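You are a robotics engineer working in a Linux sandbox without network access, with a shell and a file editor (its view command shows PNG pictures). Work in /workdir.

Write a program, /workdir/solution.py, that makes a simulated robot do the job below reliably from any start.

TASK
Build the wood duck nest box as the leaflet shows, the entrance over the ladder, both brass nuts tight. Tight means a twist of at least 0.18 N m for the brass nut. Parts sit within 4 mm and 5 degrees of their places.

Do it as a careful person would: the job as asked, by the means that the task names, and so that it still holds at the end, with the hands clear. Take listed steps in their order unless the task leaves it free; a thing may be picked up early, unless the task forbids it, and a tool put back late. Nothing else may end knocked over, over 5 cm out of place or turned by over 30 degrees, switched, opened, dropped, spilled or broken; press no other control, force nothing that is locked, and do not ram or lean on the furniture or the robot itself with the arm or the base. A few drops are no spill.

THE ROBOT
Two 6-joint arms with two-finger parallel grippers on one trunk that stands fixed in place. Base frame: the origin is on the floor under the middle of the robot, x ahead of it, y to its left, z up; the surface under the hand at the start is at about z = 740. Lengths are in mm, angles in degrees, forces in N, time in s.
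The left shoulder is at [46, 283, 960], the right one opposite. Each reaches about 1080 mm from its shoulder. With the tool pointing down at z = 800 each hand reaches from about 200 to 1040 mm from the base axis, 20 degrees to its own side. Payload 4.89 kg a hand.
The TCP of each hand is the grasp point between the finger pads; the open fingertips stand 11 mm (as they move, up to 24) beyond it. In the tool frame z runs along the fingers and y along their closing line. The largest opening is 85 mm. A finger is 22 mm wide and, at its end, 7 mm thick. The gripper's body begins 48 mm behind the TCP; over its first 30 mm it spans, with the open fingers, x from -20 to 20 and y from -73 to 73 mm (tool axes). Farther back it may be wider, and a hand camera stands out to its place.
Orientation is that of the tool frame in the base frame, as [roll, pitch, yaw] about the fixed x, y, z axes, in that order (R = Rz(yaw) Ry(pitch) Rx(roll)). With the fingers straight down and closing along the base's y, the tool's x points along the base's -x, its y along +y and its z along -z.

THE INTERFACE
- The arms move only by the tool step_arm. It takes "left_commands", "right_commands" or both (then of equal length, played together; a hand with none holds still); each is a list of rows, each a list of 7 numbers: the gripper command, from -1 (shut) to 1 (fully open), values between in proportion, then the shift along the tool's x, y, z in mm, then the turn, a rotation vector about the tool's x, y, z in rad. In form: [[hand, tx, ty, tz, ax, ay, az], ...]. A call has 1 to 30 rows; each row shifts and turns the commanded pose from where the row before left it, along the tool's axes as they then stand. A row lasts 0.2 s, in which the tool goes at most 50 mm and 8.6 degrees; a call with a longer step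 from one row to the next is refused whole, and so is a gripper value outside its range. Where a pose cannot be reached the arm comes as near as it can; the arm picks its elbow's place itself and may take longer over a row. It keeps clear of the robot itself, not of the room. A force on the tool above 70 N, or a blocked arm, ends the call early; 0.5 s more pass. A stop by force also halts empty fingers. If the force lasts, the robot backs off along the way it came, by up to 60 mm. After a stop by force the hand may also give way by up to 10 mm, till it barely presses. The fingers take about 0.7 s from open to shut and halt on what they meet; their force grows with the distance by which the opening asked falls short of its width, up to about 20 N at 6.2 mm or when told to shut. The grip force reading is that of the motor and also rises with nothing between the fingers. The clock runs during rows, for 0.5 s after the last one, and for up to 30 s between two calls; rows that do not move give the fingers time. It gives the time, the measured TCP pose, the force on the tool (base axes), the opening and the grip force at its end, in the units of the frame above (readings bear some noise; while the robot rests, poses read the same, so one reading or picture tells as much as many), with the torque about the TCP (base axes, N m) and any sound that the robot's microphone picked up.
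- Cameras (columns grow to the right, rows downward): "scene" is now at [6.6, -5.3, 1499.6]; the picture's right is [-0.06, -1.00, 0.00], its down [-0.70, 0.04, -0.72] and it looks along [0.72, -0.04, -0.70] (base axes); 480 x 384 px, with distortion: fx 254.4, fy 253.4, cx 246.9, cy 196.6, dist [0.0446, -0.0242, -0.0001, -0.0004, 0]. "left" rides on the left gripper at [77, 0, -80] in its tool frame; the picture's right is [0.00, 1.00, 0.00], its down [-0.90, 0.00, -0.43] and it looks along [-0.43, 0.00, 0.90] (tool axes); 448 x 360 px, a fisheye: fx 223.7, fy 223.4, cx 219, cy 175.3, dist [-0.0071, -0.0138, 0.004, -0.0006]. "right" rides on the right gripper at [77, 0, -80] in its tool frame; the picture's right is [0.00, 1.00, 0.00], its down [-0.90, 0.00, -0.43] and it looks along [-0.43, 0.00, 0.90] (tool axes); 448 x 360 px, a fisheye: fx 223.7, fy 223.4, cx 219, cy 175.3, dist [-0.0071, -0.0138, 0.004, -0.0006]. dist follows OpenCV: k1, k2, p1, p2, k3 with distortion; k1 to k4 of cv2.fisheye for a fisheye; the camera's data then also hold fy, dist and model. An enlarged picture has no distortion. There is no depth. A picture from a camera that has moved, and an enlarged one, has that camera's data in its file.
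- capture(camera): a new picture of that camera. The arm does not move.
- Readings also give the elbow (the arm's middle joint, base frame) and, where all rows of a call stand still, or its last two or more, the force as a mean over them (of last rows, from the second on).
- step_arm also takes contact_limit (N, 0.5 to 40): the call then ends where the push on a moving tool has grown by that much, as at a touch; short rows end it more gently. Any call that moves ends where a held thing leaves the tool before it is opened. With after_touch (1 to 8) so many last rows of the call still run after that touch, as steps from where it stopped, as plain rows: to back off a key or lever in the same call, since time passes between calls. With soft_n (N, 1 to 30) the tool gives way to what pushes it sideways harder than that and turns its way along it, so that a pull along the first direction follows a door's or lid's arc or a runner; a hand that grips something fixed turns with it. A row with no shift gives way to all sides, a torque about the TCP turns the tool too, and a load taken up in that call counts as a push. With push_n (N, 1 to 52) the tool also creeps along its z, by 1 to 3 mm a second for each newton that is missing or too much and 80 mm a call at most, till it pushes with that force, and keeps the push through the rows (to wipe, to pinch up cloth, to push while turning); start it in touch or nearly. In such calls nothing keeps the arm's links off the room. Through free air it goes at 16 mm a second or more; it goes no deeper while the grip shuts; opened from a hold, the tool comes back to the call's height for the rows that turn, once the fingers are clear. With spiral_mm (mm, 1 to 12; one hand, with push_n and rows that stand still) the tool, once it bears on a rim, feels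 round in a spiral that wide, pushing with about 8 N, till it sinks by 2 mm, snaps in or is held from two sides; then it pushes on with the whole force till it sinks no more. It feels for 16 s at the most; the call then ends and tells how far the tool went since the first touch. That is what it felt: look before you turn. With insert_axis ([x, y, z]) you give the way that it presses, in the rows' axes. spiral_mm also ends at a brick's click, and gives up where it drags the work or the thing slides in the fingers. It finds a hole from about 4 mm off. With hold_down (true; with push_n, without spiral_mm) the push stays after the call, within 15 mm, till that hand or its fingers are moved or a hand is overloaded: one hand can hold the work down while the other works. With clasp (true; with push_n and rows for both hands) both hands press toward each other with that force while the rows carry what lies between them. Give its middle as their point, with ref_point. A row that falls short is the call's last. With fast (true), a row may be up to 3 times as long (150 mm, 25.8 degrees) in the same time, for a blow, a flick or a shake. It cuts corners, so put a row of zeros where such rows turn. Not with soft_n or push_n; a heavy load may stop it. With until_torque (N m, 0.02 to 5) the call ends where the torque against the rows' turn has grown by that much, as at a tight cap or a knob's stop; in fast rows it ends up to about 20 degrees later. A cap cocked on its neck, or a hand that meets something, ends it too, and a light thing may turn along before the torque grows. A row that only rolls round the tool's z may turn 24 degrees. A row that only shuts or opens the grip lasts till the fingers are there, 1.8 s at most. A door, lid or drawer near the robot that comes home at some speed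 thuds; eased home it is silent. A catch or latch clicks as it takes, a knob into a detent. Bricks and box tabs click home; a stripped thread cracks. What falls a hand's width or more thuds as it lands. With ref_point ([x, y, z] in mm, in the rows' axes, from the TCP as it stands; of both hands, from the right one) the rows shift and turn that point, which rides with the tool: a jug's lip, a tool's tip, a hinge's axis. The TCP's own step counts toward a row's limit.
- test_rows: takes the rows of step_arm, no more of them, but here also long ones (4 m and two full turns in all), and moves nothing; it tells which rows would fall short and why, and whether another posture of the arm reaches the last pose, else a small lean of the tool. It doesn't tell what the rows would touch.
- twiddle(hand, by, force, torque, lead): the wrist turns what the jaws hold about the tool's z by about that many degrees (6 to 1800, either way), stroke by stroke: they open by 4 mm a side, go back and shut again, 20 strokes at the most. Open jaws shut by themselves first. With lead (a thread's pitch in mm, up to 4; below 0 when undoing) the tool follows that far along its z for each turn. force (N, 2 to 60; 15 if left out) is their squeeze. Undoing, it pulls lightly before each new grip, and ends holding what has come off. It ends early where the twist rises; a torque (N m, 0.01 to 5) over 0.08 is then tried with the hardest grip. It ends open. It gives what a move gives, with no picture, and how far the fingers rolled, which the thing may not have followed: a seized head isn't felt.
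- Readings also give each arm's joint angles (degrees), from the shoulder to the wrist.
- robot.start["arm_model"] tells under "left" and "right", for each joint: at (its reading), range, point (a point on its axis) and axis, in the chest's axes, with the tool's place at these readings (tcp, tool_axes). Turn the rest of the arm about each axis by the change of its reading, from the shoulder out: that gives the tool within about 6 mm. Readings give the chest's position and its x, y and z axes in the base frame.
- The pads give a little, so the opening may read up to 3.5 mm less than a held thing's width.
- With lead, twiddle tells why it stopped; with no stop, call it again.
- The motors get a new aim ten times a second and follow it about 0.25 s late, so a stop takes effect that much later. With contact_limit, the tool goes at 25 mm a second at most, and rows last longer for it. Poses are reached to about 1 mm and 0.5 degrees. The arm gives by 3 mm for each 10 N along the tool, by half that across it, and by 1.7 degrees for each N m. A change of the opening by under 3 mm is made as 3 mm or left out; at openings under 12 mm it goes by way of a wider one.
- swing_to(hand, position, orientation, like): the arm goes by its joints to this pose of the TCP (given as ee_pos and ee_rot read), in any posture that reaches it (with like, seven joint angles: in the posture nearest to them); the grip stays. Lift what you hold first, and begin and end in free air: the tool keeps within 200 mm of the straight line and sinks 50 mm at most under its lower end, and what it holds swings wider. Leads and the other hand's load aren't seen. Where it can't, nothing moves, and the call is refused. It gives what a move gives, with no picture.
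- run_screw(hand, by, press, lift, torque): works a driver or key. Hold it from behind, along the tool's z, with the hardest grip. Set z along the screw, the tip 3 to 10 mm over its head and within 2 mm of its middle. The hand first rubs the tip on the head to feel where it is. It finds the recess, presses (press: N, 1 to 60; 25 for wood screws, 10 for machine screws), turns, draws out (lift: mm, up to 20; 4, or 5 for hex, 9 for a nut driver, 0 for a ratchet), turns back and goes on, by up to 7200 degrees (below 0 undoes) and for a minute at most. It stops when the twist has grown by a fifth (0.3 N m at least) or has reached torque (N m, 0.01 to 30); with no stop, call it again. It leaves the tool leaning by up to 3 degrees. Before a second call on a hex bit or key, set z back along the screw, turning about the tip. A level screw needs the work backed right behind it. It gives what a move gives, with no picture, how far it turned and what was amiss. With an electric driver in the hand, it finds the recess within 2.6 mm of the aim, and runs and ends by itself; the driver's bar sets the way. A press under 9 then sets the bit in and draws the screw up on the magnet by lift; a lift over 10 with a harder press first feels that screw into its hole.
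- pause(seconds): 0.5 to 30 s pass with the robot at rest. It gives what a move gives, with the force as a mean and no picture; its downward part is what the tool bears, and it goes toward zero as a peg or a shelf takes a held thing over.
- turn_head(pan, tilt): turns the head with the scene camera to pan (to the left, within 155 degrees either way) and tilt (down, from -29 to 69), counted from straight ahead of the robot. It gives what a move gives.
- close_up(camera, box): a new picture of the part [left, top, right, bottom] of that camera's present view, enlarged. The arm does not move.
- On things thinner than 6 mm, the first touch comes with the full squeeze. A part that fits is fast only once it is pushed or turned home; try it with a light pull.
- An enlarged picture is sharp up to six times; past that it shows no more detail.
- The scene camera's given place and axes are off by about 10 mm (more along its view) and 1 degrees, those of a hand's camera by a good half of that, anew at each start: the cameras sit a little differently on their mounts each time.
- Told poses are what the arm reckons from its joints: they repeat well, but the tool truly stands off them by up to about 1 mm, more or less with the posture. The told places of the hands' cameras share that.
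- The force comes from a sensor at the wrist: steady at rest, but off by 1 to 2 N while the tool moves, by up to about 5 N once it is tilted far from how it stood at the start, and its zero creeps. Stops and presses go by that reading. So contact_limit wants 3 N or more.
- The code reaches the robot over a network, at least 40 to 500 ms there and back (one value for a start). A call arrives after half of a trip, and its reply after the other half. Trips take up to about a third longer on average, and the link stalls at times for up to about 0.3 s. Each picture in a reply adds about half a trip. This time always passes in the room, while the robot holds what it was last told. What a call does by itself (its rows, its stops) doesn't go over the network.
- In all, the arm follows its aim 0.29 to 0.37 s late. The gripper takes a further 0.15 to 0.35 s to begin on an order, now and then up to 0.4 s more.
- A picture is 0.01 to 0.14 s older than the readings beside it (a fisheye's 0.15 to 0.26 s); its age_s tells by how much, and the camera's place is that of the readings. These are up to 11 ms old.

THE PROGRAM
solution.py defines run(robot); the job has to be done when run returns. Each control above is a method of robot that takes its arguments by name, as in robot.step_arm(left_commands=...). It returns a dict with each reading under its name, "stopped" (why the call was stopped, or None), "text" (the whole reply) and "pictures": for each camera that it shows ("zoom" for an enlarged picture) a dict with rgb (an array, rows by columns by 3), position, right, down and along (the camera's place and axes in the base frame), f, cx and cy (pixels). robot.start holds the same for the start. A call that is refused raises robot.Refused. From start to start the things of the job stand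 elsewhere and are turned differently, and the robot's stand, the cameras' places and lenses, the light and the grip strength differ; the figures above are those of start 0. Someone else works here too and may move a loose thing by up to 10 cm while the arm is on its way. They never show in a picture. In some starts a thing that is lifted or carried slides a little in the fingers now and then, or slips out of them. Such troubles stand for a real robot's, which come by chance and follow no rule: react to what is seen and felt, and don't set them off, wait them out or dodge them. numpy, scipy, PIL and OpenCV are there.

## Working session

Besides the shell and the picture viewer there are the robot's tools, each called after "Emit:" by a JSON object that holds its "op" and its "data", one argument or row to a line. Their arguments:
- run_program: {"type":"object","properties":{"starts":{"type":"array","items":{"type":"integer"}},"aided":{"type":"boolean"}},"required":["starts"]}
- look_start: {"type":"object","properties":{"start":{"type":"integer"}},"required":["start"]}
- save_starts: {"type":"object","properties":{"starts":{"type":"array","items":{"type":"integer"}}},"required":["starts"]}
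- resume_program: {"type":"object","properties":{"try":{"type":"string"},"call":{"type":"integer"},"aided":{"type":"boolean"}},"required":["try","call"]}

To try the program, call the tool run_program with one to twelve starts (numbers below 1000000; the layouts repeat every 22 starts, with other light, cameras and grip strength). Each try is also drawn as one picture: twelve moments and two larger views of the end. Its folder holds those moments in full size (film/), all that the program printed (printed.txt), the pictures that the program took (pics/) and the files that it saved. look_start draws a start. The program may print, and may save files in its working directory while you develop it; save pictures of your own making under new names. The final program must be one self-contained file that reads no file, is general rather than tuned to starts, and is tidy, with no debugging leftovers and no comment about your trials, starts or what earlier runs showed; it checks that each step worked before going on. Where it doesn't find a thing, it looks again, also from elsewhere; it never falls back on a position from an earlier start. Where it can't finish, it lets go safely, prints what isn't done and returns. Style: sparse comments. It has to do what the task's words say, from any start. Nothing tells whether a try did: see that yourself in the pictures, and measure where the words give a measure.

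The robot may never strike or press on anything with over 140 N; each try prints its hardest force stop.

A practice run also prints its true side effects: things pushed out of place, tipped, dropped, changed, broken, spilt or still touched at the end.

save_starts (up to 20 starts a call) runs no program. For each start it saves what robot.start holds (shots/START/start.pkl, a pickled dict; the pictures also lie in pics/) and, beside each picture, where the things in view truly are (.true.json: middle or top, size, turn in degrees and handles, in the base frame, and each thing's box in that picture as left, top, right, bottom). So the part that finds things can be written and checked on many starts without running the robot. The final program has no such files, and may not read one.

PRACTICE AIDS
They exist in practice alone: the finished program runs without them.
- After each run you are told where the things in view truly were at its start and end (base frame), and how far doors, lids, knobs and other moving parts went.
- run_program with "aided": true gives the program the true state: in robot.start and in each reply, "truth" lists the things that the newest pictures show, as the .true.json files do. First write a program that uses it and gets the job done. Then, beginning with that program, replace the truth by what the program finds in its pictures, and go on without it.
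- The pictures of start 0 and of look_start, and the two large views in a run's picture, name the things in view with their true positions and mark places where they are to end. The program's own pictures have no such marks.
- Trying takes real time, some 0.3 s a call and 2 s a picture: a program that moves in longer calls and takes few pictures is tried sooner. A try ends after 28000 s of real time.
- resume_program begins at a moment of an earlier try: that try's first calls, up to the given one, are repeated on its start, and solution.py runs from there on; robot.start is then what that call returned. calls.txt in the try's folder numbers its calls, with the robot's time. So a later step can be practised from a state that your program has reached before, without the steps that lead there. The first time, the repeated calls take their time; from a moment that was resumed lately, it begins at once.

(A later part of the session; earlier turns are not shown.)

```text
truly, at the start (base frame, mm): nest box floor middle [935.0, 71.0, 777.0], turned -7.0 degrees; wall board middle [740.0, 297.0, 804.0], turned 0.0 degrees; wall board middle [740.0, -197.0, 804.0], turned 0.0 degrees; wall board middle [740.0, 341.0, 804.0], turned 0.0 degrees; wall board middle [740.0, -241.0, 804.0], turned 0.0 degrees; wall board middle [740.0, 385.0, 804.0], turned 0.0 degrees; wall board middle [740.0, -285.0, 804.0], turned 0.0 degrees; wall board middle [740.0, 429.0, 804.0], turned 0.0 degrees; wall board middle [740.0, -329.0, 804.0], turned 0.0 degrees; entrance board middle [740.0, 253.0, 804.0], turned 0.0 degrees; wall board middle [740.0, -153.0, 804.0], turned 0.0 degrees; wall board middle [740.0, 473.0, 804.0], turned 0.0 degrees; wall board middle [740.0, -373.0, 804.0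], turned 0.0 degrees; top board middle [740.0, 517.0, 795.0], turned 0.0 degrees; top board middle [740.0, -417.0, 795.0], turned 0.0 degrees; duckling ladder middle [657.0, 63.0, 749.0], turned 19.0 degrees
truly, at the end (base frame, mm): nest box floor middle [683.0, 29.0, 777.0], turned 180.0 degrees; wall board middle [683.0, 127.0, 814.0], turned 0.0 degrees; wall board middle [586.0, 31.0, 869.0], turned 90.0 degrees; wall board middle [781.0, 30.0, 869.0], turned 90.0 degrees; wall board middle [683.0, -67.0, 924.0], turned -1.0 degrees; wall board middle [684.0, 128.0, 924.0], turned 0.0 degrees; wall board middle [586.0, 32.0, 979.0], turned 89.0 degrees; wall board middle [781.0, 30.0, 979.0], turned -91.0 degrees; wall board middle [683.0, -67.0, 1034.0], turned -1.0 degrees; entrance board middle [685.0, 128.0, 1034.0], turned -1.0 degrees; wall board middle [683.0, -68.0, 814.0], turned 0.0 degrees; wall board middle [781.0, 29.0, 1089.0], turned -91.0 degrees; wall board middle [586.0, 31.0, 1089.0], turned 89.0 degrees; top board middle [684.0, 128.0, 1135.0], turned -1.0 degrees; top board middle [682.0, -67.0, 1135.0], turned -1.0 degrees; duckling ladder middle [683.0, 105.0, 859.0], turned 0.0 degrees
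.0 0.0 0.0] 0.94/140
 319   took nut UPRIGHT_GRIPS left at [658.4 603.9 740.0] -180 [-0.00 0.00 1.00] grip [0.0 0.0 25.9] [0.00 0.00 -1.00] off [0.1 -0.0 -0.0 -0.2 0.1 -0.3] gap 27.7
 321    fit nut [1.0 0.0 0.2 -0.1 0.0 0.0] 0.74/57
 321    fit floor [-0.5 -0.1 0.0 -0.0 -0.0 -0.7] 0.69/420
 323    step_arm left {'contact_limit': 6} [685.5 126.8 1206.2] F [0.1 1.0 -1.6] gap 27.7 -> CONTACT | 
 324    step_arm left {'push_n': 8, 'spiral_mm': 4} [684.8 127.3 1196.9] F [-0.9 0.2 6.7] gap 26.9 -> None | clock: 850.7 left_ee_pos: [684.8, 127.3, 1196.9] left_ee_rot: [179.6, -0.1, 85.8] left_wrist_force: [-1.6, -1.4, 7.8] left_mean force: [-0.87, 0.2, 6.67] left_wrist_torque: [-0.01, 0.12, -0.3] left_finger_gap: 26.9 left_grasp_force: 20.2 left_joint angles: [14
 324   seat True [-0.4 0.4 -2.2 0.0 -0.3 -3.7] box [683.2 29.9 740.0] -0.1
 325    twiddle left {'by': 1800, 'lead': 1, 'torque': 0.3} [685.1 127.6 1195.8] F [-0.3 0.6 -0.8] gap 41.0 -> None | clock: 915.7 left_ee_pos: [685.1, 127.6, 1195.8] left_ee_rot: [-179.9, -0.2, 16.3] left_wrist_force: [-0.3, 0.8, -0.3] left_mean force: [-0.32, 0.59, -0.84] left_wrist_torque: [-0.1, -0.08, -0.01] left_finger_gap: 41.0 left_grasp_force: 0.0 left_joint angles: 
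 326    twiddle left {'by': 1800, 'lead': 1, 'torque': 0.3} [684.7 127.8 1194.0] F [0.2 0.2 -0.5] gap 41.3 -> None | clock: 979.1 left_ee_pos: [684.7, 127.8, 1194.0] left_ee_rot: [179.5, 0.0, 16.2] left_wrist_force: [0.4, 0.2, -0.5] left_mean force: [0.17, 0.23, -0.5] left_wrist_torque: [-0.04, 0.03, 0.01] left_finger_gap: 41.3 left_grasp_force: 0.2 left_joint angles: [13.7,
 327    twiddle left {'by': 1800, 'lead': 1, 'torque': 0.3} [684.0 127.9 1191.7] F [0.8 0.1 -0.1] gap 41.0 -> the twist at the wrist rose to the torque asked for | clock: 1017.8 left_ee_pos: [684.0, 127.9, 1191.7] left_ee_rot: [-180.0, 0.2, 84.1] left_wrist_force: [0.7, 0.1, -0.2] left_mean force: [0.84, 0.1, -0.06] left_wrist_torque: [-0.01, 0.09, 0.02] left_finger_gap: 41.0 left_grasp_force: 0.1 left_joint angles: [13.
 330    fit nut [-0.6 0.1 0.0 -0.1 -0.2 -0.0] 0.60/50
 333    step_arm left {'until_torque': 0.2} [684.0 127.9 1192.0] F [1.1 0.6 -0.6] gap 26.9 -> stopped in row 2 (left hand): the torque grew by the amount asked; the commanded pose is now the measured one | 
 333   TORQUE CHECK stopped in row 2 (left hand): the torque grew by the amount asked; the commanded pose is now the measured one turned [-0.0 -0.1 0.0 0.0 0.0 0.6] torque [-0.08, 0.11, -0.11] gap 26.9
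 335 ALL DONE

start 50: the program ran to its end; ended at 730 s after 320 calls; force stops 0; side effects: none; picture: runs/018_start50/film.png
truly, at the start (base frame, mm): nest box floor middle [814.0, 49.0, 777.0], turned -92.0 degrees; wall board middle [740.0, 297.0, 804.0], turned 0.0 degrees; wall board middle [740.0, -197.0, 804.0], turned 0.0 degrees; wall board middle [740.0, 341.0, 804.0], turned 0.0 degrees; wall board middle [740.0, -241.0, 804.0], turned 0.0 degrees; wall board middle [740.0, 385.0, 804.0], turned 0.0 degrees; wall board middle [740.0, -285.0, 804.0], turned 0.0 degrees; wall board middle [740.0, 429.0, 804.0], turned 0.0 degrees; wall board middle [740.0, -329.0, 804.0], turned 0.0 degrees; entrance board middle [740.0, 253.0, 804.0], turned 0.0 degrees; wall board middle [740.0, -153.0, 804.0], turned 0.0 degrees; wall board middle [740.0, 473.0, 804.0], turned 0.0 degrees; wall board middle [740.0, -373.0, 804.0], turned 0.0 degrees; top board middle [740.0, 517.0, 795.0], turned 0.0 degrees; top board middle [740.0, -417.0, 795.0], turned 0.0 degrees; duckling ladder middle [622.0, 66.0, 749.0], turned 5.0 degrees
truly, at the end (base frame, mm): nest box floor middle [686.0, 32.0, 777.0], turned -179.0 degrees; wall board middle [686.0, 129.0, 814.0], turned 1.0 degrees; wall board middle [589.0, 31.0, 869.0], turned 91.0 degrees; wall board middle [784.0, 33.0, 869.0], turned 91.0 degrees; wall board middle [688.0, -65.0, 924.0], turned 1.0 degrees; wall board middle [686.0, 130.0, 924.0], turned 1.0 degrees; wall board middle [589.0, 30.0, 979.0], turned 91.0 degrees; wall board middle [784.0, 33.0, 979.0], turned -89.0 degrees; wall board middle [688.0, -66.0, 1034.0], turned 1.0 degrees; entrance board middle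 [686.0, 130.0, 1034.0], turned 1.0 degrees; wall board middle [687.0, -65.0, 814.0], turned 1.0 degrees; wall board middle [785.0, 33.0, 1089.0], turned -89.0 degrees; wall board middle [590.0, 31.0, 1089.0], turned 90.0 degrees; top board middle [687.0, 129.0, 1135.0], turned 0.0 degrees; top board middle [688.0, -65.0, 1135.0], turned 1.0 degrees; duckling ladder middle [685.0, 107.0, 859.0], turned 1.0 degrees
-0.3 0.2 0.0 0.0 0.0 0.3]
 248 == 18 a roof half  t=502 real=44815
 251    fit roof half [-1.0 -0.9 -0.0 -0.0 0.0 0.1] 0.93/221
 254   took roof half ROOF_GRIPS left at [959.5 452.2 740.0] 92 [-0.00 0.00 1.00] grip [1.4 0.0 41.2] [0.47 -0.00 -0.88] off [0.8 0.0 0.0 -0.2 0.4 0.4] gap 20.1
 257    fit roof half [1.3 0.3 -0.2 -0.2 -0.5 0.2] 0.83/252
 257    fit floor [-0.1 0.3 -0.0 -0.0 -0.0 0.2] 0.79/152
 259    step_arm left {'contact_limit': 6} [756.1 32.3 1185.3] F [0.5 0.7 2.4] gap 20.1 -> CONTACT | 
 259   seat True [-0.4 0.1 0.6 -0.1 0.1 0.1] box [687.0 32.6 740.0] 0.5
 262    fit roof half [-0.5 0.1 0.0 -0.0 0.0 -0.1] 0.91/231
 262   installed roof half [0.2 0.8 0.0 0.0 0.0 0.2]
 262 == 19 a roof half  t=533 real=44871
 265    fit roof half [0.1 -0.3 0.0 -0.0 0.0 -0.2] 0.78/318
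 266    step_arm right {'contact_limit': 5} [982.8 -360.3 773.9] F [-0.2 0.9 1.5] gap 60.4 -> CONTACT | 
 267    step_arm right {'push_n': 8} [982.9 -360.3 773.8] F [-1.4 1.0 6.7] gap 60.7 -> None | 
 268    step_arm right {'push_n': 8} [943.8 -362.6 773.7] F [3.8 2.9 7.5] gap 60.7 -> None | 
 271    fit roof half [1.5 -1.2 0.0 -0.0 0.0 1.7] 0.82/350
the roof half is out of reach: trying again
 277   SEEK roof half True spot [995 -358 760] middle [995.1 -357.6 753.0] 96 x [-0.10 1.00 -0.00] z [-0.00 -0.00 1.00]
the roof half is out of reach: trying again
 283   SEEK roof half True spot [995 -358 760] middle [994.9 -357.9 753.0] 96 x [-0.10 1.00 -0.00] z [-0.00 -0.00 1.00]
the roof half is out of reach: trying again
 289   SEEK roof half True spot [995 -358 760] middle [995.0 -357.9 753.0] 96 x [-0.10 1.00 0.00] z [-0.00 -0.00 1.00]
the roof half is out of reach: trying again
 295   SEEK roof half True spot [995 -358 760] middle [995.2 -357.9 753.0] 96 x [-0.10 1.00 0.00] z [-0.00 -0.00 1.00]
the roof half is out of reach: trying again
 301   SEEK roof half True spot [995 -358 760] middle [995.0 -357.8 753.0] 96 x [-0.10 1.00 0.00] z [-0.00 -0.00 1.00]
the roof half is out of reach: trying again
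 307   SEEK roof half True spot [995 -358 760] middle [995.3 -357.9 753.0] 96 x [-0.10 1.00 0.00] z [-0.00 -0.00 1.00]
the roof half is out of reach: trying again
 313   SEEK roof half True spot [995 -358 760] middle [995.1 -358.1 753.0] 96 x [-0.10 1.00 0.00] z [-0.00 -0.00 1.00]
the roof half is out of reach: trying again
 319   SEEK roof half True spot [995 -358 760] middle [995.0 -357.7 753.0] 96 x [-0.10 1.00 -0.00] z [-0.00 0.00 1.00]
 319 FAILED the roof half could not be handled

start 51: the program ran to its end; ended at 1102 s after 335 calls; force stops 0; side effects: none; picture: runs/018_start51/film.png
truly, at the start (base frame, mm): nest box floor middle [884.0, -12.0, 777.0], turned 77.0 degrees; wall board middle [740.0, 247.0, 804.0], turned 0.0 degrees; wall board middle [740.0, -247.0, 804.0], turned 0.0 degrees; wall board middle [740.0, 291.0, 804.0], turned 0.0 degrees; wall board middle [740.0, -291.0, 804.0], turned 0.0 degrees; wall board middle [740.0, 335.0, 804.0], turned 0.0 degrees; wall board middle [740.0, -335.0, 804.0], turned 0.0 degrees; wall board middle [740.0, 379.0, 804.0], turned 0.0 degrees; wall board middle [740.0, -379.0, 804.0], turned 0.0 degrees; entrance board middle [740.0, 203.0, 804.0], turned 0.0 degrees; wall board middle [740.0, -203.0, 804.0], turned 0.0 degrees; wall board middle [740.0, 423.0, 804.0], turned 0.0 degrees; wall board middle [740.0, -423.0, 804.0], turned 0.0 degrees; top board middle [740.0, 467.0, 795.0], turned 0.0 degrees; top board middle [740.0, -467.0, 795.0], turned 0.0 degrees; duckling ladder middle [646.0, -15.0, 749.0], turned 13.0 degrees
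truly, at the end (base frame, mm): nest box floor middle [682.0, -4.0, 777.0], turned 180.0 degrees; wall board middle [682.0, 94.0, 814.0], turned 0.0 degrees; wall board middle [780.0, -4.0, 869.0], turned 90.0 degrees; wall board middle [585.0, -2.0, 869.0], turned 90.0 degrees; wall board middle [682.0, -101.0, 924.0], turned 0.0 degrees; wall board middle [683.0, 94.0, 924.0], turned 0.0 degrees; wall board middle [780.0, -3.0, 979.0], turned 90.0 degrees; wall board middle [585.0, -2.0, 979.0], turned -90.0 degrees; wall board middle [682.0, -100.0, 1034.0], turned 0.0 degrees; entrance board middle [682.0, 95.0, 1034.0], turned 0.0 degrees; wall board middle [682.0, -101.0, 814.0], turned 0.0 degrees; wall board middle [585.0, -2.0, 1089.0], turned -90.0 degrees; wall board middle [780.0, -3.0, 1089.0], turned 90.0 degrees; top board middle [681.0, 95.0, 1135.0], turned 0.0 degrees; top board middle [683.0, -100.0, 1135.0], turned 0.0 degrees; duckling ladder middle [682.0, 72.0, 859.0], turned 179.0 degrees
 in row 3 (right hand): the torque grew by the amount asked; the commanded pose is now the measured one | 
 311   TORQUE CHECK stopped in row 3 (right hand): the torque grew by the amount asked; the commanded pose is now the measured one turned [0.1 0.0 0.0 -0.0 0.0 0.7] torque [0.09, -0.11, -0.18] gap 28.0
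 313 == 22 the left nut  t=902 real=45754
 316    fit nut [-1.2 0.4 0.0 0.0 0.0 0.0] 0.91/141
 319   took nut UPRIGHT_GRIPS left at [880.4 542.7 740.0] -90 [-0.00 0.00 1.00] grip [0.0 0.0 25.9] [0.00 0.00 -1.00] off [0.1 -0.0 0.1 -0.0 0.0 -0.3] gap 26.8
 321    fit nut [0.4 -0.7 0.6 0.1 0.6 0.0] 0.68/53
 321    fit floor [0.6 0.2 0.0 0.0 0.0 -0.1] 0.71/428
 323    step_arm left {'contact_limit': 6} [681.3 95.4 1200.0] F [-0.7 1.5 0.9] gap 26.8 -> CONTACT | 
 323   seat True [-0.3 -0.3 0.6 0.1 -0.1 0.3] box [680.9 -2.3 740.0] -0.2
 324    twiddle left {'by': 1800, 'lead': 1, 'torque': 0.3} [680.4 94.2 1197.6] F [-0.5 0.6 0.1] gap 40.8 -> None | clock: 993.7 left_ee_pos: [680.4, 94.2, 1197.6] left_ee_rot: [179.6, 0.1, 15.3] left_wrist_force: [0.0, 0.8, 0.4] left_mean force: [-0.49, 0.58, 0.14] left_wrist_torque: [-0.11, 0.0, 0.0] left_finger_gap: 40.8 left_grasp_force: 0.1 left_joint angles: [16.6, 29
 325    twiddle left {'by': 1800, 'lead': 1, 'torque': 0.3} [680.4 94.3 1195.6] F [-0.8 0.5 0.2] gap 40.8 -> None | clock: 1059.1 left_ee_pos: [680.4, 94.3, 1195.6] left_ee_rot: [-179.6, 0.3, 15.4] left_wrist_force: [-0.9, 0.4, 0.0] left_mean force: [-0.85, 0.46, 0.24] left_wrist_torque: [-0.05, -0.11, 0.02] left_finger_gap: 40.8 left_grasp_force: 0.0 left_joint angles: [16
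 326    twiddle left {'by': 1800, 'lead': 1, 'torque': 0.3} [681.1 93.7 1195.1] F [-0.7 0.1 0.2] gap 40.8 -> the twist at the wrist rose to the torque asked for | clock: 1085.2 left_ee_pos: [681.1, 93.7, 1195.1] left_ee_rot: [-179.6, -0.5, 102.6] left_wrist_force: [-0.8, 0.4, 0.1] left_mean force: [-0.71, 0.15, 0.23] left_wrist_torque: [-0.05, -0.09, 0.0] left_finger_gap: 40.8 left_grasp_force: 0.1 left_joint angles: [1
 329    fit nut [-0.7 -0.1 0.1 0.2 -0.3 -0.0] 0.62/48
 332    step_arm left {'until_torque': 0.2} [681.0 93.7 1195.5] F [-0.2 0.5 -0.3] gap 27.6 -> stopped in row 3 (left hand): the torque grew by the amount asked; the commanded pose is now the measured one | 
 332   TORQUE CHECK stopped in row 3 (left hand): the torque grew by the amount asked; the commanded pose is now the measured one turned [0.0 0.0 0.0 -0.1 0.0 0.6] torque [-0.08, -0.01, -0.19] gap 27.6
 334 ALL DONE

start 52: the program ran to its end; ended at 1110 s after 367 calls; force stops 0; side effects: none; picture: runs/018_start52/film.png
truly, at the start (base frame, mm): nest box floor middle [821.0, 60.0, 777.0], turned -91.0 degrees; wall board middle [740.0, 297.0, 804.0], turned 0.0 degrees; wall board middle [740.0, -197.0, 804.0], turned 0.0 degrees; wall board middle [740.0, 341.0, 804.0], turned 0.0 degrees; wall board middle [740.0, -241.0, 804.0], turned 0.0 degrees; wall board middle [740.0, 385.0, 804.0], turned 0.0 degrees; wall board middle [740.0, -285.0, 804.0], turned 0.0 degrees; wall board middle [740.0, 429.0, 804.0], turned 0.0 degrees; wall board middle [740.0, -329.0, 804.0], turned 0.0 degrees; entrance board middle [740.0, 253.0, 804.0], turned 0.0 degrees; wall board middle [740.0, -153.0, 804.0], turned 0.0 degrees; wall board middle [740.0, 473.0, 804.0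], turned 0.0 degrees; wall board middle [740.0, -373.0, 804.0], turned 0.0 degrees; top board middle [740.0, 517.0, 795.0], turned 0.0 degrees; top board middle [740.0, -417.0, 795.0], turned 0.0 degrees; duckling ladder middle [630.0, 34.0, 749.0], turned 2.0 degrees
truly, at the end (base frame, mm): nest box floor middle [679.0, 30.0, 777.0], turned -179.0 degrees; wall board middle [678.0, 128.0, 814.0], turned 1.0 degrees; wall board middle [581.0, 29.0, 869.0], turned 91.0 degrees; wall board middle [776.0, 31.0, 869.0], turned 91.0 degrees; wall board middle [679.0, -68.0, 924.0], turned 1.0 degrees; wall board middle [677.0, 127.0, 924.0], turned 0.0 degrees; wall board middle [581.0, 29.0, 979.0], turned 91.0 degrees; wall board middle [776.0, 30.0, 979.0], turned -89.0 degrees; wall board middle [679.0, -69.0, 1034.0], turned 0.0 degrees; entrance board middle [676.0, 126.0, 1034.0], turned 0.0 degrees; wall board middle [680.0, -68.0, 814.0], turned 0.0 degrees; wall board middle [775.0, 29.0, 1089.0], turned -89.0 degrees; wall board middle [580.0, 29.0, 1089.0], turned 91.0 degrees; top board middle [677.0, 126.0, 1135.0], turned 0.0 degrees; top board middle [679.0, -68.0, 1135.0], turned 0.0 degrees; duckling ladder middle [679.0, 105.0, 859.0], turned 1.0 degrees
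 [0.00 0.00 -1.00] off [-0.1 -0.0 0.2 0.2 -0.2 0.2] gap 26.2
 352    fit nut [0.1 -1.0 0.3 0.2 -0.1 -0.0] 0.67/46
 352    fit floor [-0.9 0.1 -0.0 -0.0 -0.0 -0.5] 0.74/493
 354    step_arm left {'contact_limit': 6} [677.0 127.0 1206.0] F [-0.7 0.5 1.3] gap 26.2 -> CONTACT | 
 355    step_arm left {'push_n': 8, 'spiral_mm': 4} [675.5 124.9 1199.1] F [-0.5 0.4 6.8] gap 26.2 -> stopped in row 4 (left hand): it sank and bears again, or is held from two sides; the commanded pose is now the measured one | clock: 925.0 left_ee_pos: [675.5, 124.9, 1199.1] left_ee_rot: [179.8, 0.1, 89.6] left_wrist_force: [-0.4, 0.0, 1.9] left_mean force: [-0.52, 0.44, 6.8] left_wrist_torque: [-0.01, -0.11, 0.0] left_finger_gap: 26.2 left_grasp_force: 26.1 left_joint angles: [14.3
 355   seat True [-2.0 0.2 0.1 -0.2 -0.1 -0.3] box [678.4 29.1 740.0] 0.6
 356    twiddle left {'by': 1800, 'lead': 1, 'torque': 0.3} [676.8 125.8 1196.9] F [-0.2 -0.2 0.6] gap 40.0 -> None | clock: 990.5 left_ee_pos: [676.8, 125.8, 1196.9] left_ee_rot: [179.8, 0.0, 10.0] left_wrist_force: [0.0, -0.2, 0.8] left_mean force: [-0.19, -0.22, 0.59] left_wrist_torque: [0.0, -0.04, 0.0] left_finger_gap: 40.0 left_grasp_force: 0.2 left_joint angles: [14.1,
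 357    twiddle left {'by': 1800, 'lead': 1, 'torque': 0.3} [677.2 126.3 1195.6] F [-0.4 -0.2 0.6] gap 41.3 -> None | clock: 1054.7 left_ee_pos: [677.2, 126.3, 1195.6] left_ee_rot: [179.4, 0.5, 10.7] left_wrist_force: [-0.4, -0.3, 0.5] left_mean force: [-0.38, -0.22, 0.57] left_wrist_torque: [0.03, -0.1, -0.01] left_finger_gap: 41.3 left_grasp_force: 0.0 left_joint angles: [1
 358    twiddle left {'by': 1800, 'lead': 1, 'torque': 0.3} [676.6 126.9 1195.1] F [-0.2 -0.4 0.1] gap 41.3 -> the twist at the wrist rose to the torque asked for | clock: 1094.0 left_ee_pos: [676.6, 126.9, 1195.1] left_ee_rot: [-179.8, 0.8, 93.3] left_wrist_force: [-0.5, -0.4, -0.1] left_mean force: [-0.17, -0.4, 0.05] left_wrist_torque: [0.04, -0.11, -0.01] left_finger_gap: 41.3 left_grasp_force: 0.0 left_joint angles: 
 361    fit nut [-0.3 -0.1 -0.0 0.2 -0.2 0.0] 0.73/44
 364    step_arm left {'until_torque': 0.2} [676.7 126.9 1195.3] F [-0.4 -0.2 0.3] gap 26.9 -> stopped in row 3 (left hand): the torque grew by the amount asked; the commanded pose is now the measured one | 
 364   TORQUE CHECK stopped in row 3 (left hand): the torque grew by the amount asked; the commanded pose is now the measured one turned [0.1 0.0 -0.0 0.0 0.0 0.5] torque [0.0, -0.07, -0.09] gap 26.9
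 366 ALL DONE

start 53: the program ran to its end; ended at 1159 s after 329 calls; force stops 0; side effects: none; picture: runs/018_start53/film.png
truly, at the start (base frame, mm): nest box floor middle [875.0, 23.0, 777.0], turned -77.0 degrees; wall board middle [740.0, 297.0, 804.0], turned 0.0 degrees; wall board middle [740.0, -197.0, 804.0], turned 0.0 degrees; wall board middle [740.0, 341.0, 804.0], turned 0.0 degrees; wall board middle [740.0, -241.0, 804.0], turned 0.0 degrees; wall board middle [740.0, 385.0, 804.0], turned 0.0 degrees; wall board middle [740.0, -285.0, 804.0], turned 0.0 degrees; wall board middle [740.0, 429.0, 804.0], turned 0.0 degrees; wall board middle [740.0, -329.0, 804.0], turned 0.0 degrees; entrance board middle [740.0, 253.0, 804.0], turned 0.0 degrees; wall board middle [740.0, -153.0, 804.0], turned 0.0 degrees; wall board middle [740.0, 473.0, 804.0], turned 0.0 degrees; wall board middle [740.0, -373.0, 804.0], turned 0.0 degrees; top board middle [740.0, 517.0, 795.0], turned 0.0 degrees; top board middle [740.0, -417.0, 795.0], turned 0.0 degrees; duckling ladder middle [656.0, 44.0, 749.0], turned 10.0 degrees
truly, at the end (base frame, mm): nest box floor middle [680.0, 31.0, 777.0], turned 180.0 degrees; wall board middle [680.0, 129.0, 814.0], turned 0.0 degrees; wall board middle [582.0, 32.0, 869.0], turned 90.0 degrees; wall board middle [777.0, 31.0, 869.0], turned 90.0 degrees; wall board middle [679.0, -65.0, 924.0], turned 0.0 degrees; wall board middle [680.0, 129.0, 924.0], turned 0.0 degrees; wall board middle [582.0, 32.0, 979.0], turned 90.0 degrees; wall board middle [776.0, 31.0, 979.0], turned -90.0 degrees; wall board middle [679.0, -66.0, 1034.0], turned 0.0 degrees; entrance board middle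 [678.0, 129.0, 1034.0], turned 0.0 degrees; wall board middle [680.0, -66.0, 814.0], turned 0.0 degrees; wall board middle [776.0, 32.0, 1089.0], turned -90.0 degrees; wall board middle [581.0, 31.0, 1089.0], turned 90.0 degrees; top board middle [677.0, 128.0, 1135.0], turned 0.0 degrees; top board middle [680.0, -67.0, 1135.0], turned 0.0 degrees; duckling ladder middle [680.0, 106.0, 859.0], turned 0.0 degrees
9] [0.00 0.00 -1.00] off [0.2 -0.0 -0.3 -0.3 -0.4 0.3] gap 26.9
 314    fit nut [1.0 0.7 0.5 -0.1 -0.4 -0.0] 0.71/51
 314    fit floor [-0.8 2.1 -0.0 -0.0 -0.0 1.3] 0.84/364
 316    step_arm left {'contact_limit': 6} [677.1 130.2 1207.5] F [-0.5 0.3 1.2] gap 26.9 -> CONTACT | 
 317    step_arm left {'push_n': 8, 'spiral_mm': 4} [677.8 128.4 1200.3] F [0.3 0.9 5.9] gap 26.9 -> stopped in row 4 (left hand): it sank and bears again, or is held from two sides; the commanded pose is now the measured one | clock: 969.3 left_ee_pos: [677.8, 128.4, 1200.3] left_ee_rot: [179.6, 0.4, 165.5] left_wrist_force: [0.0, 0.9, 1.0] left_mean force: [0.32, 0.86, 5.92] left_wrist_torque: [-0.17, -0.05, 0.02] left_finger_gap: 26.9 left_grasp_force: 36.0 left_joint angles: [14.
 317   seat True [-0.9 -1.4 0.6 -0.4 -0.3 -0.2] box [678.7 33.4 740.0] 1.1
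 318    twiddle left {'by': 1800, 'lead': 1, 'torque': 0.3} [676.6 128.3 1198.5] F [-0.3 1.3 -0.2] gap 40.9 -> None | clock: 1037.9 left_ee_pos: [676.6, 128.3, 1198.5] left_ee_rot: [179.8, -0.6, 16.6] left_wrist_force: [-0.3, 0.9, 0.0] left_mean force: [-0.28, 1.27, -0.16] left_wrist_torque: [-0.15, -0.02, -0.02] left_finger_gap: 40.9 left_grasp_force: 0.1 left_joint angles: 
 319    twiddle left {'by': 1800, 'lead': 1, 'torque': 0.3} [677.0 128.4 1197.8] F [-0.3 0.8 0.0] gap 40.9 -> None | clock: 1103.3 left_ee_pos: [677.0, 128.4, 1197.8] left_ee_rot: [179.5, 0.3, 17.3] left_wrist_force: [-0.6, 0.8, 0.1] left_mean force: [-0.32, 0.83, 0.02] left_wrist_torque: [-0.15, -0.05, 0.02] left_finger_gap: 40.9 left_grasp_force: 0.0 left_joint angles: [13
 320    twiddle left {'by': 1800, 'lead': 1, 'torque': 0.3} [676.9 128.0 1197.9] F [-0.5 1.1 -0.1] gap 40.9 -> the twist at the wrist rose to the torque asked for | clock: 1139.8 left_ee_pos: [676.9, 128.0, 1197.9] left_ee_rot: [-179.7, 0.0, -167.2] left_wrist_force: [-0.4, 1.4, 0.0] left_mean force: [-0.48, 1.12, -0.1] left_wrist_torque: [-0.22, -0.01, 0.03] left_finger_gap: 40.9 left_grasp_force: 0.1 left_joint angles: 
 323    fit nut [0.1 -0.4 -0.2 0.3 0.0 -0.0] 0.57/44
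 326    step_arm left {'until_torque': 0.2} [676.9 128.3 1198.3] F [-0.3 0.7 0.1] gap 27.7 -> stopped in row 2 (left hand): the torque grew by the amount asked; the commanded pose is now the measured one | 
 326   TORQUE CHECK stopped in row 2 (left hand): the torque grew by the amount asked; the commanded pose is now the measured one turned [0.0 0.0 0.0 0.0 0.0 0.4] torque [-0.12, -0.02, -0.12] gap 27.7
 328 ALL DONE

start 54: the program ran to its end; ended at 1324 s after 376 calls; force stops 0; side effects: none; picture: runs/018_start54/film.png
truly, at the start (base frame, mm): nest box floor middle [801.0, -33.0, 777.0], turned -90.0 degrees; wall board middle [740.0, 247.0, 804.0], turned 0.0 degrees; wall board middle [740.0, -247.0, 804.0], turned 0.0 degrees; wall board middle [740.0, 291.0, 804.0], turned 0.0 degrees; wall board middle [740.0, -291.0, 804.0], turned 0.0 degrees; wall board middle [740.0, 335.0, 804.0], turned 0.0 degrees; wall board middle [740.0, -335.0, 804.0], turned 0.0 degrees; wall board middle [740.0, 379.0, 804.0], turned 0.0 degrees; wall board middle [740.0, -379.0, 804.0], turned 0.0 degrees; entrance board middle [740.0, 203.0, 804.0], turned 0.0 degrees; wall board middle [740.0, -203.0, 804.0], turned 0.0 degrees; wall board middle [740.0, 423.0, 804.0], turned 0.0 degrees; wall board middle [740.0, -423.0, 804.0], turned 0.0 degrees; top board middle [740.0, 467.0, 795.0], turned 0.0 degrees; top board middle [740.0, -467.0, 795.0], turned 0.0 degrees; duckling ladder middle [623.0, -10.0, 749.0], turned 5.0 degrees
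truly, at the end (base frame, mm): nest box floor middle [683.0, -2.0, 777.0], turned -179.0 degrees; wall board middle [681.0, 95.0, 814.0], turned 1.0 degrees; wall board middle [585.0, -5.0, 869.0], turned 91.0 degrees; wall board middle [780.0, 0.0, 869.0], turned 91.0 degrees; wall board middle [685.0, -100.0, 924.0], turned 1.0 degrees; wall board middle [681.0, 95.0, 924.0], turned 1.0 degrees; wall board middle [586.0, -4.0, 979.0], turned 91.0 degrees; wall board middle [781.0, 0.0, 979.0], turned -89.0 degrees; wall board middle [685.0, -100.0, 1034.0], turned 1.0 degrees; entrance board middle [681.0, 95.0, 1034.0], turned 1.0 degrees; wall board middle [684.0, -100.0, 814.0], turned 1.0 degrees; wall board middle [780.0, 0.0, 1089.0], turned -89.0 degrees; wall board middle [585.0, -5.0, 1089.0], turned 91.0 degrees; top board middle [681.0, 96.0, 1135.0], turned 2.0 degrees; top board middle [686.0, -100.0, 1135.0], turned 2.0 degrees; duckling ladder middle [683.0, 73.0, 859.0], turned 1.0 degrees
81.1 94.1 1194.5] F [0.5 0.2 0.6] gap 40.9 -> the twist at the wrist rose to the torque asked for | clock: 1019.5 left_ee_pos: [681.1, 94.1, 1194.5] left_ee_rot: [179.3, -0.1, 99.4] left_wrist_force: [0.5, 0.2, 0.6] left_mean force: [0.45, 0.24, 0.63] left_wrist_torque: [-0.03, 0.07, 0.0] left_finger_gap: 40.9 left_grasp_force: 0.0 left_joint angles: [16.8, 
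 355    fit nut [-0.2 0.0 -0.6 -0.0 -0.2 -0.0] 0.40/50
 359    twiddle left {'by': -450, 'lead': -1} [680.8 95.1 1200.5] F [0.5 -0.1 0.6] gap 40.9 -> None | clock: 1099.8 left_ee_pos: [680.8, 95.1, 1200.5] left_ee_rot: [178.8, 0.3, 166.2] left_wrist_force: [0.6, -0.1, 0.5] left_mean force: [0.46, -0.1, 0.61] left_wrist_torque: [0.02, 0.07, 0.0] left_finger_gap: 40.9 left_grasp_force: 0.1 left_joint angles: [17.0, 
 360    twiddle left {'by': 1800, 'lead': 1, 'torque': 0.3} [680.5 94.8 1199.4] F [0.3 -0.1 0.5] gap 40.9 -> the twist at the wrist rose to the torque asked for | clock: 1138.3 left_ee_pos: [680.5, 94.8, 1199.4] left_ee_rot: [178.6, -0.5, 135.4] left_wrist_force: [0.3, -0.3, 0.6] left_mean force: [0.28, -0.09, 0.54] left_wrist_torque: [0.05, 0.04, 0.01] left_finger_gap: 40.9 left_grasp_force: 0.0 left_joint angles: [17.
 363    fit nut [-0.1 -0.1 -0.0 0.1 -0.0 -0.0] 0.25/48
 367    twiddle left {'by': -450, 'lead': -1} [680.7 95.2 1195.6] F [0.4 0.1 0.6] gap 40.9 -> None | clock: 1213.0 left_ee_pos: [680.7, 95.2, 1195.6] left_ee_rot: [178.5, 0.6, 165.3] left_wrist_force: [0.3, 0.1, 0.4] left_mean force: [0.43, 0.07, 0.56] left_wrist_torque: [0.0, 0.05, 0.01] left_finger_gap: 40.9 left_grasp_force: 0.1 left_joint angles: [17.1, 2
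 368    twiddle left {'by': 1800, 'lead': 1, 'torque': 0.3} [680.8 95.2 1195.7] F [0.3 0.1 0.5] gap 40.9 -> the twist at the wrist rose to the torque asked for | clock: 1251.6 left_ee_pos: [680.8, 95.2, 1195.7] left_ee_rot: [178.6, -0.4, 133.9] left_wrist_force: [0.3, 0.1, 0.6] left_mean force: [0.33, 0.13, 0.45] left_wrist_torque: [-0.01, 0.04, 0.0] left_finger_gap: 40.9 left_grasp_force: 0.2 left_joint angles: [17.1,
 371    fit nut [-0.2 -0.3 -0.4 0.1 -0.1 -0.0] 0.40/48
 375    twiddle left {'by': -450, 'lead': -1} [681.0 95.5 1193.6] F [0.3 0.0 0.7] gap 40.9 -> None | clock: 1319.2 left_ee_pos: [681.0, 95.5, 1193.6] left_ee_rot: [178.9, 0.7, 165.8] left_wrist_force: [0.2, 0.1, 0.7] left_mean force: [0.33, 0.0, 0.67] left_wrist_torque: [-0.01, 0.04, 0.01] left_finger_gap: 40.9 left_grasp_force: 0.1 left_joint angles: [17.0, 
 375 FAILED the nut does not come tight

start 55: the program ran to its end; ended at 758 s after 312 calls; force stops 0; side effects: none; picture: runs/018_start55/film.png
truly, at the start (base frame, mm): nest box floor middle [815.0, 0.0, 777.0], turned -90.0 degrees; wall board middle [740.0, 247.0, 804.0], turned 0.0 degrees; wall board middle [740.0, -247.0, 804.0], turned 0.0 degrees; wall board middle [740.0, 291.0, 804.0], turned 0.0 degrees; wall board middle [740.0, -291.0, 804.0], turned 0.0 degrees; wall board middle [740.0, 335.0, 804.0], turned 0.0 degrees; wall board middle [740.0, -335.0, 804.0], turned 0.0 degrees; wall board middle [740.0, 379.0, 804.0], turned 0.0 degrees; wall board middle [740.0, -379.0, 804.0], turned 0.0 degrees; entrance board middle [740.0, 203.0, 804.0], turned 0.0 degrees; wall board middle [740.0, -203.0, 804.0], turned 0.0 degrees; wall board middle [740.0, 423.0, 804.0], turned 0.0 degrees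; wall board middle [740.0, -423.0, 804.0], turned 0.0 degrees; top board middle [740.0, 467.0, 795.0], turned 0.0 degrees; top board middle [740.0, -467.0, 795.0], turned 0.0 degrees; duckling ladder middle [632.0, -46.0, 749.0], turned 6.0 degrees
truly, at the end (base frame, mm): nest box floor middle [682.0, -3.0, 777.0], turned -180.0 degrees; wall board middle [680.0, 94.0, 814.0], turned 0.0 degrees; wall board middle [779.0, -2.0, 869.0], turned 90.0 degrees; wall board middle [583.0, -4.0, 869.0], turned 90.0 degrees; wall board middle [682.0, -101.0, 924.0], turned 0.0 degrees; wall board middle [680.0, 94.0, 924.0], turned 0.0 degrees; wall board middle [779.0, -2.0, 979.0], turned 91.0 degrees; wall board middle [584.0, -4.0, 979.0], turned -89.0 degrees; wall board middle [683.0, -100.0, 1034.0], turned 1.0 degrees; entrance board middle [681.0, 94.0, 1034.0], turned 1.0 degrees; wall board middle [682.0, -101.0, 814.0], turned 0.0 degrees; wall board middle [585.0, -3.0, 1089.0], turned -90.0 degrees; wall board middle [780.0, -3.0, 1089.0], turned 91.0 degrees; top board middle [682.0, 94.0, 1135.0], turned 0.0 degrees; top board middle [683.0, -100.0, 1135.0], turned 0.0 degrees; duckling ladder middle [681.0, 72.0, 859.0], turned 0.0 degrees
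0 0.6 0.2 0.1 0.2] gap 15.3
 237    fit top board [-0.8 -0.1 0.6 0.1 -0.4 -0.1] 0.94/140
 237    fit floor [0.1 -1.2 -0.0 0.0 0.0 -0.2] 0.65/422
 239    step_arm left {'contact_limit': 6} [672.4 93.9 1149.1] F [0.1 -0.5 -1.0] gap 15.0 -> CONTACT | 
 239   seat True [0.5 0.6 -0.3 0.2 -0.3 0.1] box [681.6 -3.5 740.0] 0.3
 242    fit top board [-0.5 0.2 0.4 -0.0 0.0 -0.2] 0.85/144
 242   installed top board [-0.4 0.0 0.0 0.0 0.0 -0.3]
 242 == 17 the right top board  t=502 real=44837
 245    fit top board [0.4 -0.2 0.0 0.0 0.0 -0.0] 0.95/228
 248   took top board TOP_GRIPS right at [739.9 -468.6 749.0] -0 [0.00 0.00 1.00] grip [-8.3 0.0 60.6] [0.12 0.00 -0.99] off [0.1 -0.0 -0.7 -0.2 0.2 0.2] gap 15.0
 250    fit top board [0.5 -1.4 0.7 -0.0 0.6 -0.1] 0.89/228
 250    fit floor [0.4 -1.4 -0.0 -0.0 0.0 0.5] 0.77/673
 252    step_arm right {'contact_limit': 6} [674.5 -100.6 1150.1] F [1.1 -0.7 1.8] gap 15.0 -> CONTACT | 
 252   seat True [-0.3 -0.0 -1.0 0.3 0.1 -0.4] box [681.6 -3.5 740.0] 0.3
 255    fit top board [0.6 0.2 0.2 -0.1 0.1 -0.1] 0.88/207
 255   installed top board [1.4 -0.7 0.0 0.0 0.0 -0.3]
 255 == 18 a roof half  t=528 real=44888
the roof half is out of reach: trying again
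 262   SEEK roof half True spot [1063 -63 760] middle [1064.3 -60.9 753.0] 77 x [0.23 0.97 -0.00] z [-0.00 0.00 1.00]
the roof half is out of reach: trying again
 269   SEEK roof half True spot [1064 -61 760] middle [1064.2 -61.6 753.0] 76 x [0.23 0.97 0.00] z [-0.00 -0.00 1.00]
the roof half is out of reach: trying again
 276   SEEK roof half True spot [1064 -62 760] middle [1064.2 -60.3 753.0] 77 x [0.23 0.97 -0.00] z [-0.00 0.00 1.00]
the roof half is out of reach: trying again
 283   SEEK roof half True spot [1064 -60 760] middle [1064.8 -61.3 753.0] 76 x [0.23 0.97 0.00] z [-0.00 0.00 1.00]
the roof half is out of reach: trying again
 290   SEEK roof half True spot [1065 -61 760] middle [1063.9 -60.9 753.0] 77 x [0.23 0.97 -0.00] z [-0.00 0.00 1.00]
the roof half is out of reach: trying again
 297   SEEK roof half True spot [1064 -61 760] middle [1064.4 -61.5 753.0] 76 x [0.23 0.97 0.00] z [-0.00 -0.00 1.00]
the roof half is out of reach: trying again
 304   SEEK roof half True spot [1064 -62 760] middle [1064.0 -61.0 753.0] 77 x [0.23 0.97 -0.00] z [-0.00 0.00 1.00]
the roof half is out of reach: trying again
 311   SEEK roof half True spot [1064 -61 760] middle [1064.0 -61.7 753.0] 77 x [0.23 0.97 0.00] z [-0.00 -0.00 1.00]
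 311 FAILED the roof half could not be handled
```

```bash
cd /workdir; c() { sed -e 's/| clock.*//' -e 's/; the commanded pose is now the measured one//' | cut -c1-200; }; grep -A32 '== 21' runs/018_start44/printed.txt | c; echo; grep -A14 '== 21' runs/018_start45/printed.txt | c; echo;  grep -A11 '== 21' runs/018_start54/printed.txt | c
```

```text
 312 == 21 the right nut  t=699 real=45202
 314    fit nut [-0.6 0.6 0.0 -0.0 0.0 0.0] 0.94/140
 317   took nut UPRIGHT_GRIPS right at [659.3 -585.2 740.0] -180 [-0.00 -0.00 1.00] grip [0.0 0.0 25.9] [0.00 0.00 -1.00] off [0.3 -0.0 0.1 0.1 -0.1 -0.1] gap 27.8
 319    fit nut [-0.1 -0.4 0.2 0.1 -0.1 0.0] 0.77/53
 319    fit floor [-0.6 0.2 0.0 -0.0 -0.0 -0.0] 0.64/430
 321    step_arm right {'contact_limit': 6} [685.6 -98.8 1199.3] F [-0.2 -1.1 0.8] gap 27.4 -> CONTACT | 
 321   seat True [-0.5 -0.4 0.3 -0.2 0.1 0.1] box [684.6 -1.8 740.0] 0.6
 322    twiddle right {'by': 1800, 'lead': 1, 'torque': 0.3} [685.4 -98.8 1197.1] F [-0.6 -0.1 -0.2] gap 40.7 -> None 
 323    twiddle right {'by': 1800, 'lead': 1, 'torque': 0.3} [684.8 -98.8 1195.0] F [-0.2 -0.9 -0.7] gap 40.7 -> None 
 324    twiddle right {'by': 1800, 'lead': 1, 'torque': 0.3} [685.2 -98.8 1194.0] F [0.1 -1.1 -0.5] gap 40.7 -> the twist at the wrist rose to the torque asked for 
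 327    fit nut [-0.5 -0.3 -0.1 0.2 -0.3 -0.0] 0.70/46
 330    step_arm right {'until_torque': 0.2} [685.1 -98.7 1193.9] F [0.3 -0.7 -0.8] gap 27.8 -> stopped in row 2 (right hand): the torque grew by the amount asked | 
 330   TORQUE CHECK stopped in row 2 (right hand): the torque grew by the amount asked turned [0.1 -0.1 0.0 -0.0 0.0 0.5] torque [0.11, 0.01, -0.13] gap 27.8
 332 == 22 the left nut  t=898 real=45757
 335    fit nut [0.0 0.0 0.0 -0.0 0.0 0.0] 0.00/140
the nut is not where it was: trying again
 341   SEEK nut True spot [634 551 760] middle [709.4 596.0 745.2] -150 x [-0.85 -0.49 -0.19] z [-0.19 -0.06 0.98]
 343    fit nut [-0.9 -0.3 0.6 0.0 -0.2 0.0] 0.80/138
 346   took nut NUT_GRIPS left at [711.3 597.2 738.6] -150 [-0.18 -0.06 0.98] grip [-4.5 -1.2 27.9] [0.25 0.07 -0.97] off [0.3 -0.0 -0.5 -0.3 0.2 -0.4] gap 27.8
 352    fit nut [1.7 0.4 0.0 -0.0 0.0 0.0] 0.96/138
 352   set down at [608.5 187.6 740.0] 180 [0.00 0.00 1.00]
 354    fit nut [0.1 -0.1 0.0 -0.0 0.0 -0.0] 0.95/140
 357   took nut UPRIGHT_GRIPS left at [606.7 187.2 740.0] -180 [-0.00 -0.00 1.00] grip [0.0 0.0 25.9] [0.00 0.00 -1.00] off [0.3 0.0 -0.3 0.2 -0.1 0.1] gap 26.3
 359    fit nut [0.8 -0.0 0.2 0.1 0.3 -0.0] 0.43/58
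 359    fit nut [0.7 -0.0 -0.7 -0.0 -0.3 0.0] 0.82/51
 359    fit floor [0.9 -1.1 0.0 0.0 0.0 -0.0] 0.78/404
 361    step_arm left {'contact_limit': 6} [685.4 92.3 1213.4] F [0.0 0.3 0.6] gap 26.3 -> CONTACT | 
 361   seat True [-0.0 -0.2 2.6 0.2 0.1 0.1] box [684.6 -1.8 740.0] 0.6
 362    twiddle left {'by': 1800, 'lead': 1, 'torque': 0.3} [686.1 92.4 1219.5] F [0.2 -0.1 1.7] gap 0.0 -> the grip shut on nothing 
 365    fit nut [0.0 -0.1 0.4 0.0 0.0 0.0] 0.26/46
 368    twiddle left {'by': -450, 'lead': -1} [686.7 91.4 1215.1] F [0.8 -0.5 1.8] gap 0.0 -> the grip shut on nothing 
 369    twiddle left {'by': 1800, 'lead': 1, 'torque': 0.3} [686.6 91.5 1215.1] F [0.3 -0.3 0.5] gap 0.0 -> the jaws are shut, and hold nothing 
 372    fit nut [0.0 -0.1 -1.8 0.1 0.0 -0.0] 0.21/28

 297 == 21 the right nut  t=626 real=45014
 299    fit nut [-0.2 -0.4 0.0 -0.0 -0.0 0.0] 0.91/141
 302   took nut UPRIGHT_GRIPS right at [615.3 -608.2 740.0] 0 [-0.00 0.00 1.00] grip [0.0 0.0 25.9] [0.00 0.00 -1.00] off [0.5 0.0 -0.0 -0.2 0.2 0.3] gap 27.8
 304    fit nut [-0.1 0.1 -0.1 0.0 -0.3 -0.0] 0.74/54
 304    fit floor [0.1 0.4 0.0 -0.0 -0.0 -0.0] 0.78/450
 306    step_arm right {'contact_limit': 6} [679.5 -96.6 1199.8] F [1.1 0.3 1.0] gap 27.8 -> CONTACT | 
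 306   seat True [-0.3 -0.4 1.0 0.1 -0.1 0.1] box [680.6 -0.2 740.0] -0.0
 307    twiddle right {'by': 1800, 'lead': 1, 'torque': 0.3} [679.3 -97.5 1197.6] F [0.5 0.1 0.0] gap 42.2 -> None 
 308    twiddle right {'by': 1800, 'lead': 1, 'torque': 0.3} [678.6 -97.6 1194.9] F [0.5 0.5 0.1] gap 40.7 -> None 
 309    twiddle right {'by': 1800, 'lead': 1, 'torque': 0.3} [678.6 -97.5 1194.0] F [0.2 0.4 0.3] gap 40.7 -> the twist at the wrist rose to the torque asked for 
 312    fit nut [-0.5 -0.3 0.5 0.0 -0.1 0.0] 0.53/47
 315    step_arm right {'until_torque': 0.2} [678.3 -97.4 1194.5] F [0.6 0.2 0.3] gap 27.8 -> stopped in row 2 (right hand): the torque grew by the amount asked | 
 315   TORQUE CHECK stopped in row 2 (right hand): the torque grew by the amount asked turned [0.0 0.0 0.0 -0.1 0.0 0.3] torque [-0.04, 0.08, -0.09] gap 27.8
 317 == 22 the left nut  t=821 real=45563
 320    fit nut [0.3 1.0 0.0 0.0 0.0 0.0] 0.96/140

 318 == 21 the right nut  t=643 real=45186
 320    fit nut [-2.6 0.3 0.0 0.0 0.0 0.0] 0.91/141
 323   took nut UPRIGHT_GRIPS right at [659.1 -584.7 740.0] 90 [-0.00 -0.00 1.00] grip [0.0 0.0 25.9] [0.00 0.00 -1.00] off [-0.0 -0.0 0.1 0.1 -0.0 -0.3] gap 27.7
 325    fit nut [-0.4 0.6 0.1 -0.1 0.3 -0.0] 0.74/50
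 325    fit floor [2.3 -1.1 0.0 -0.0 0.0 -0.1] 0.85/432
 327    step_arm right {'contact_limit': 6} [686.4 -98.9 1199.5] F [-0.8 -0.2 0.3] gap 27.1 -> CONTACT | 
 327   seat True [-0.7 0.4 0.6 0.1 -0.1 -0.3] box [683.4 -0.7 740.0] 0.7
 328    twiddle right {'by': 1800, 'lead': 1, 'torque': 0.3} [687.1 -97.9 1197.4] F [-0.3 -1.0 0.2] gap 40.9 -> None 
 329    twiddle right {'by': 1800, 'lead': 1, 'torque': 0.3} [686.8 -98.1 1195.3] F [-0.0 -0.3 -0.1] gap 40.9 -> None 
 330    twiddle right {'by': 1800, 'lead': 1, 'torque': 0.3} [686.4 -98.2 1194.3] F [0.2 -0.3 0.2] gap 40.9 -> the twist at the wrist rose to the torque asked for 
 333    fit nut [0.5 0.2 -0.0 0.1 0.4 -0.0] 0.67/48
 336    step_arm right {'until_torque': 0.2} [686.1 -98.0 1194.4] F [-0.5 -0.7 0.5] gap 27.7 -> stopped in row 2 (right hand): the torque grew by the amount asked | 
```

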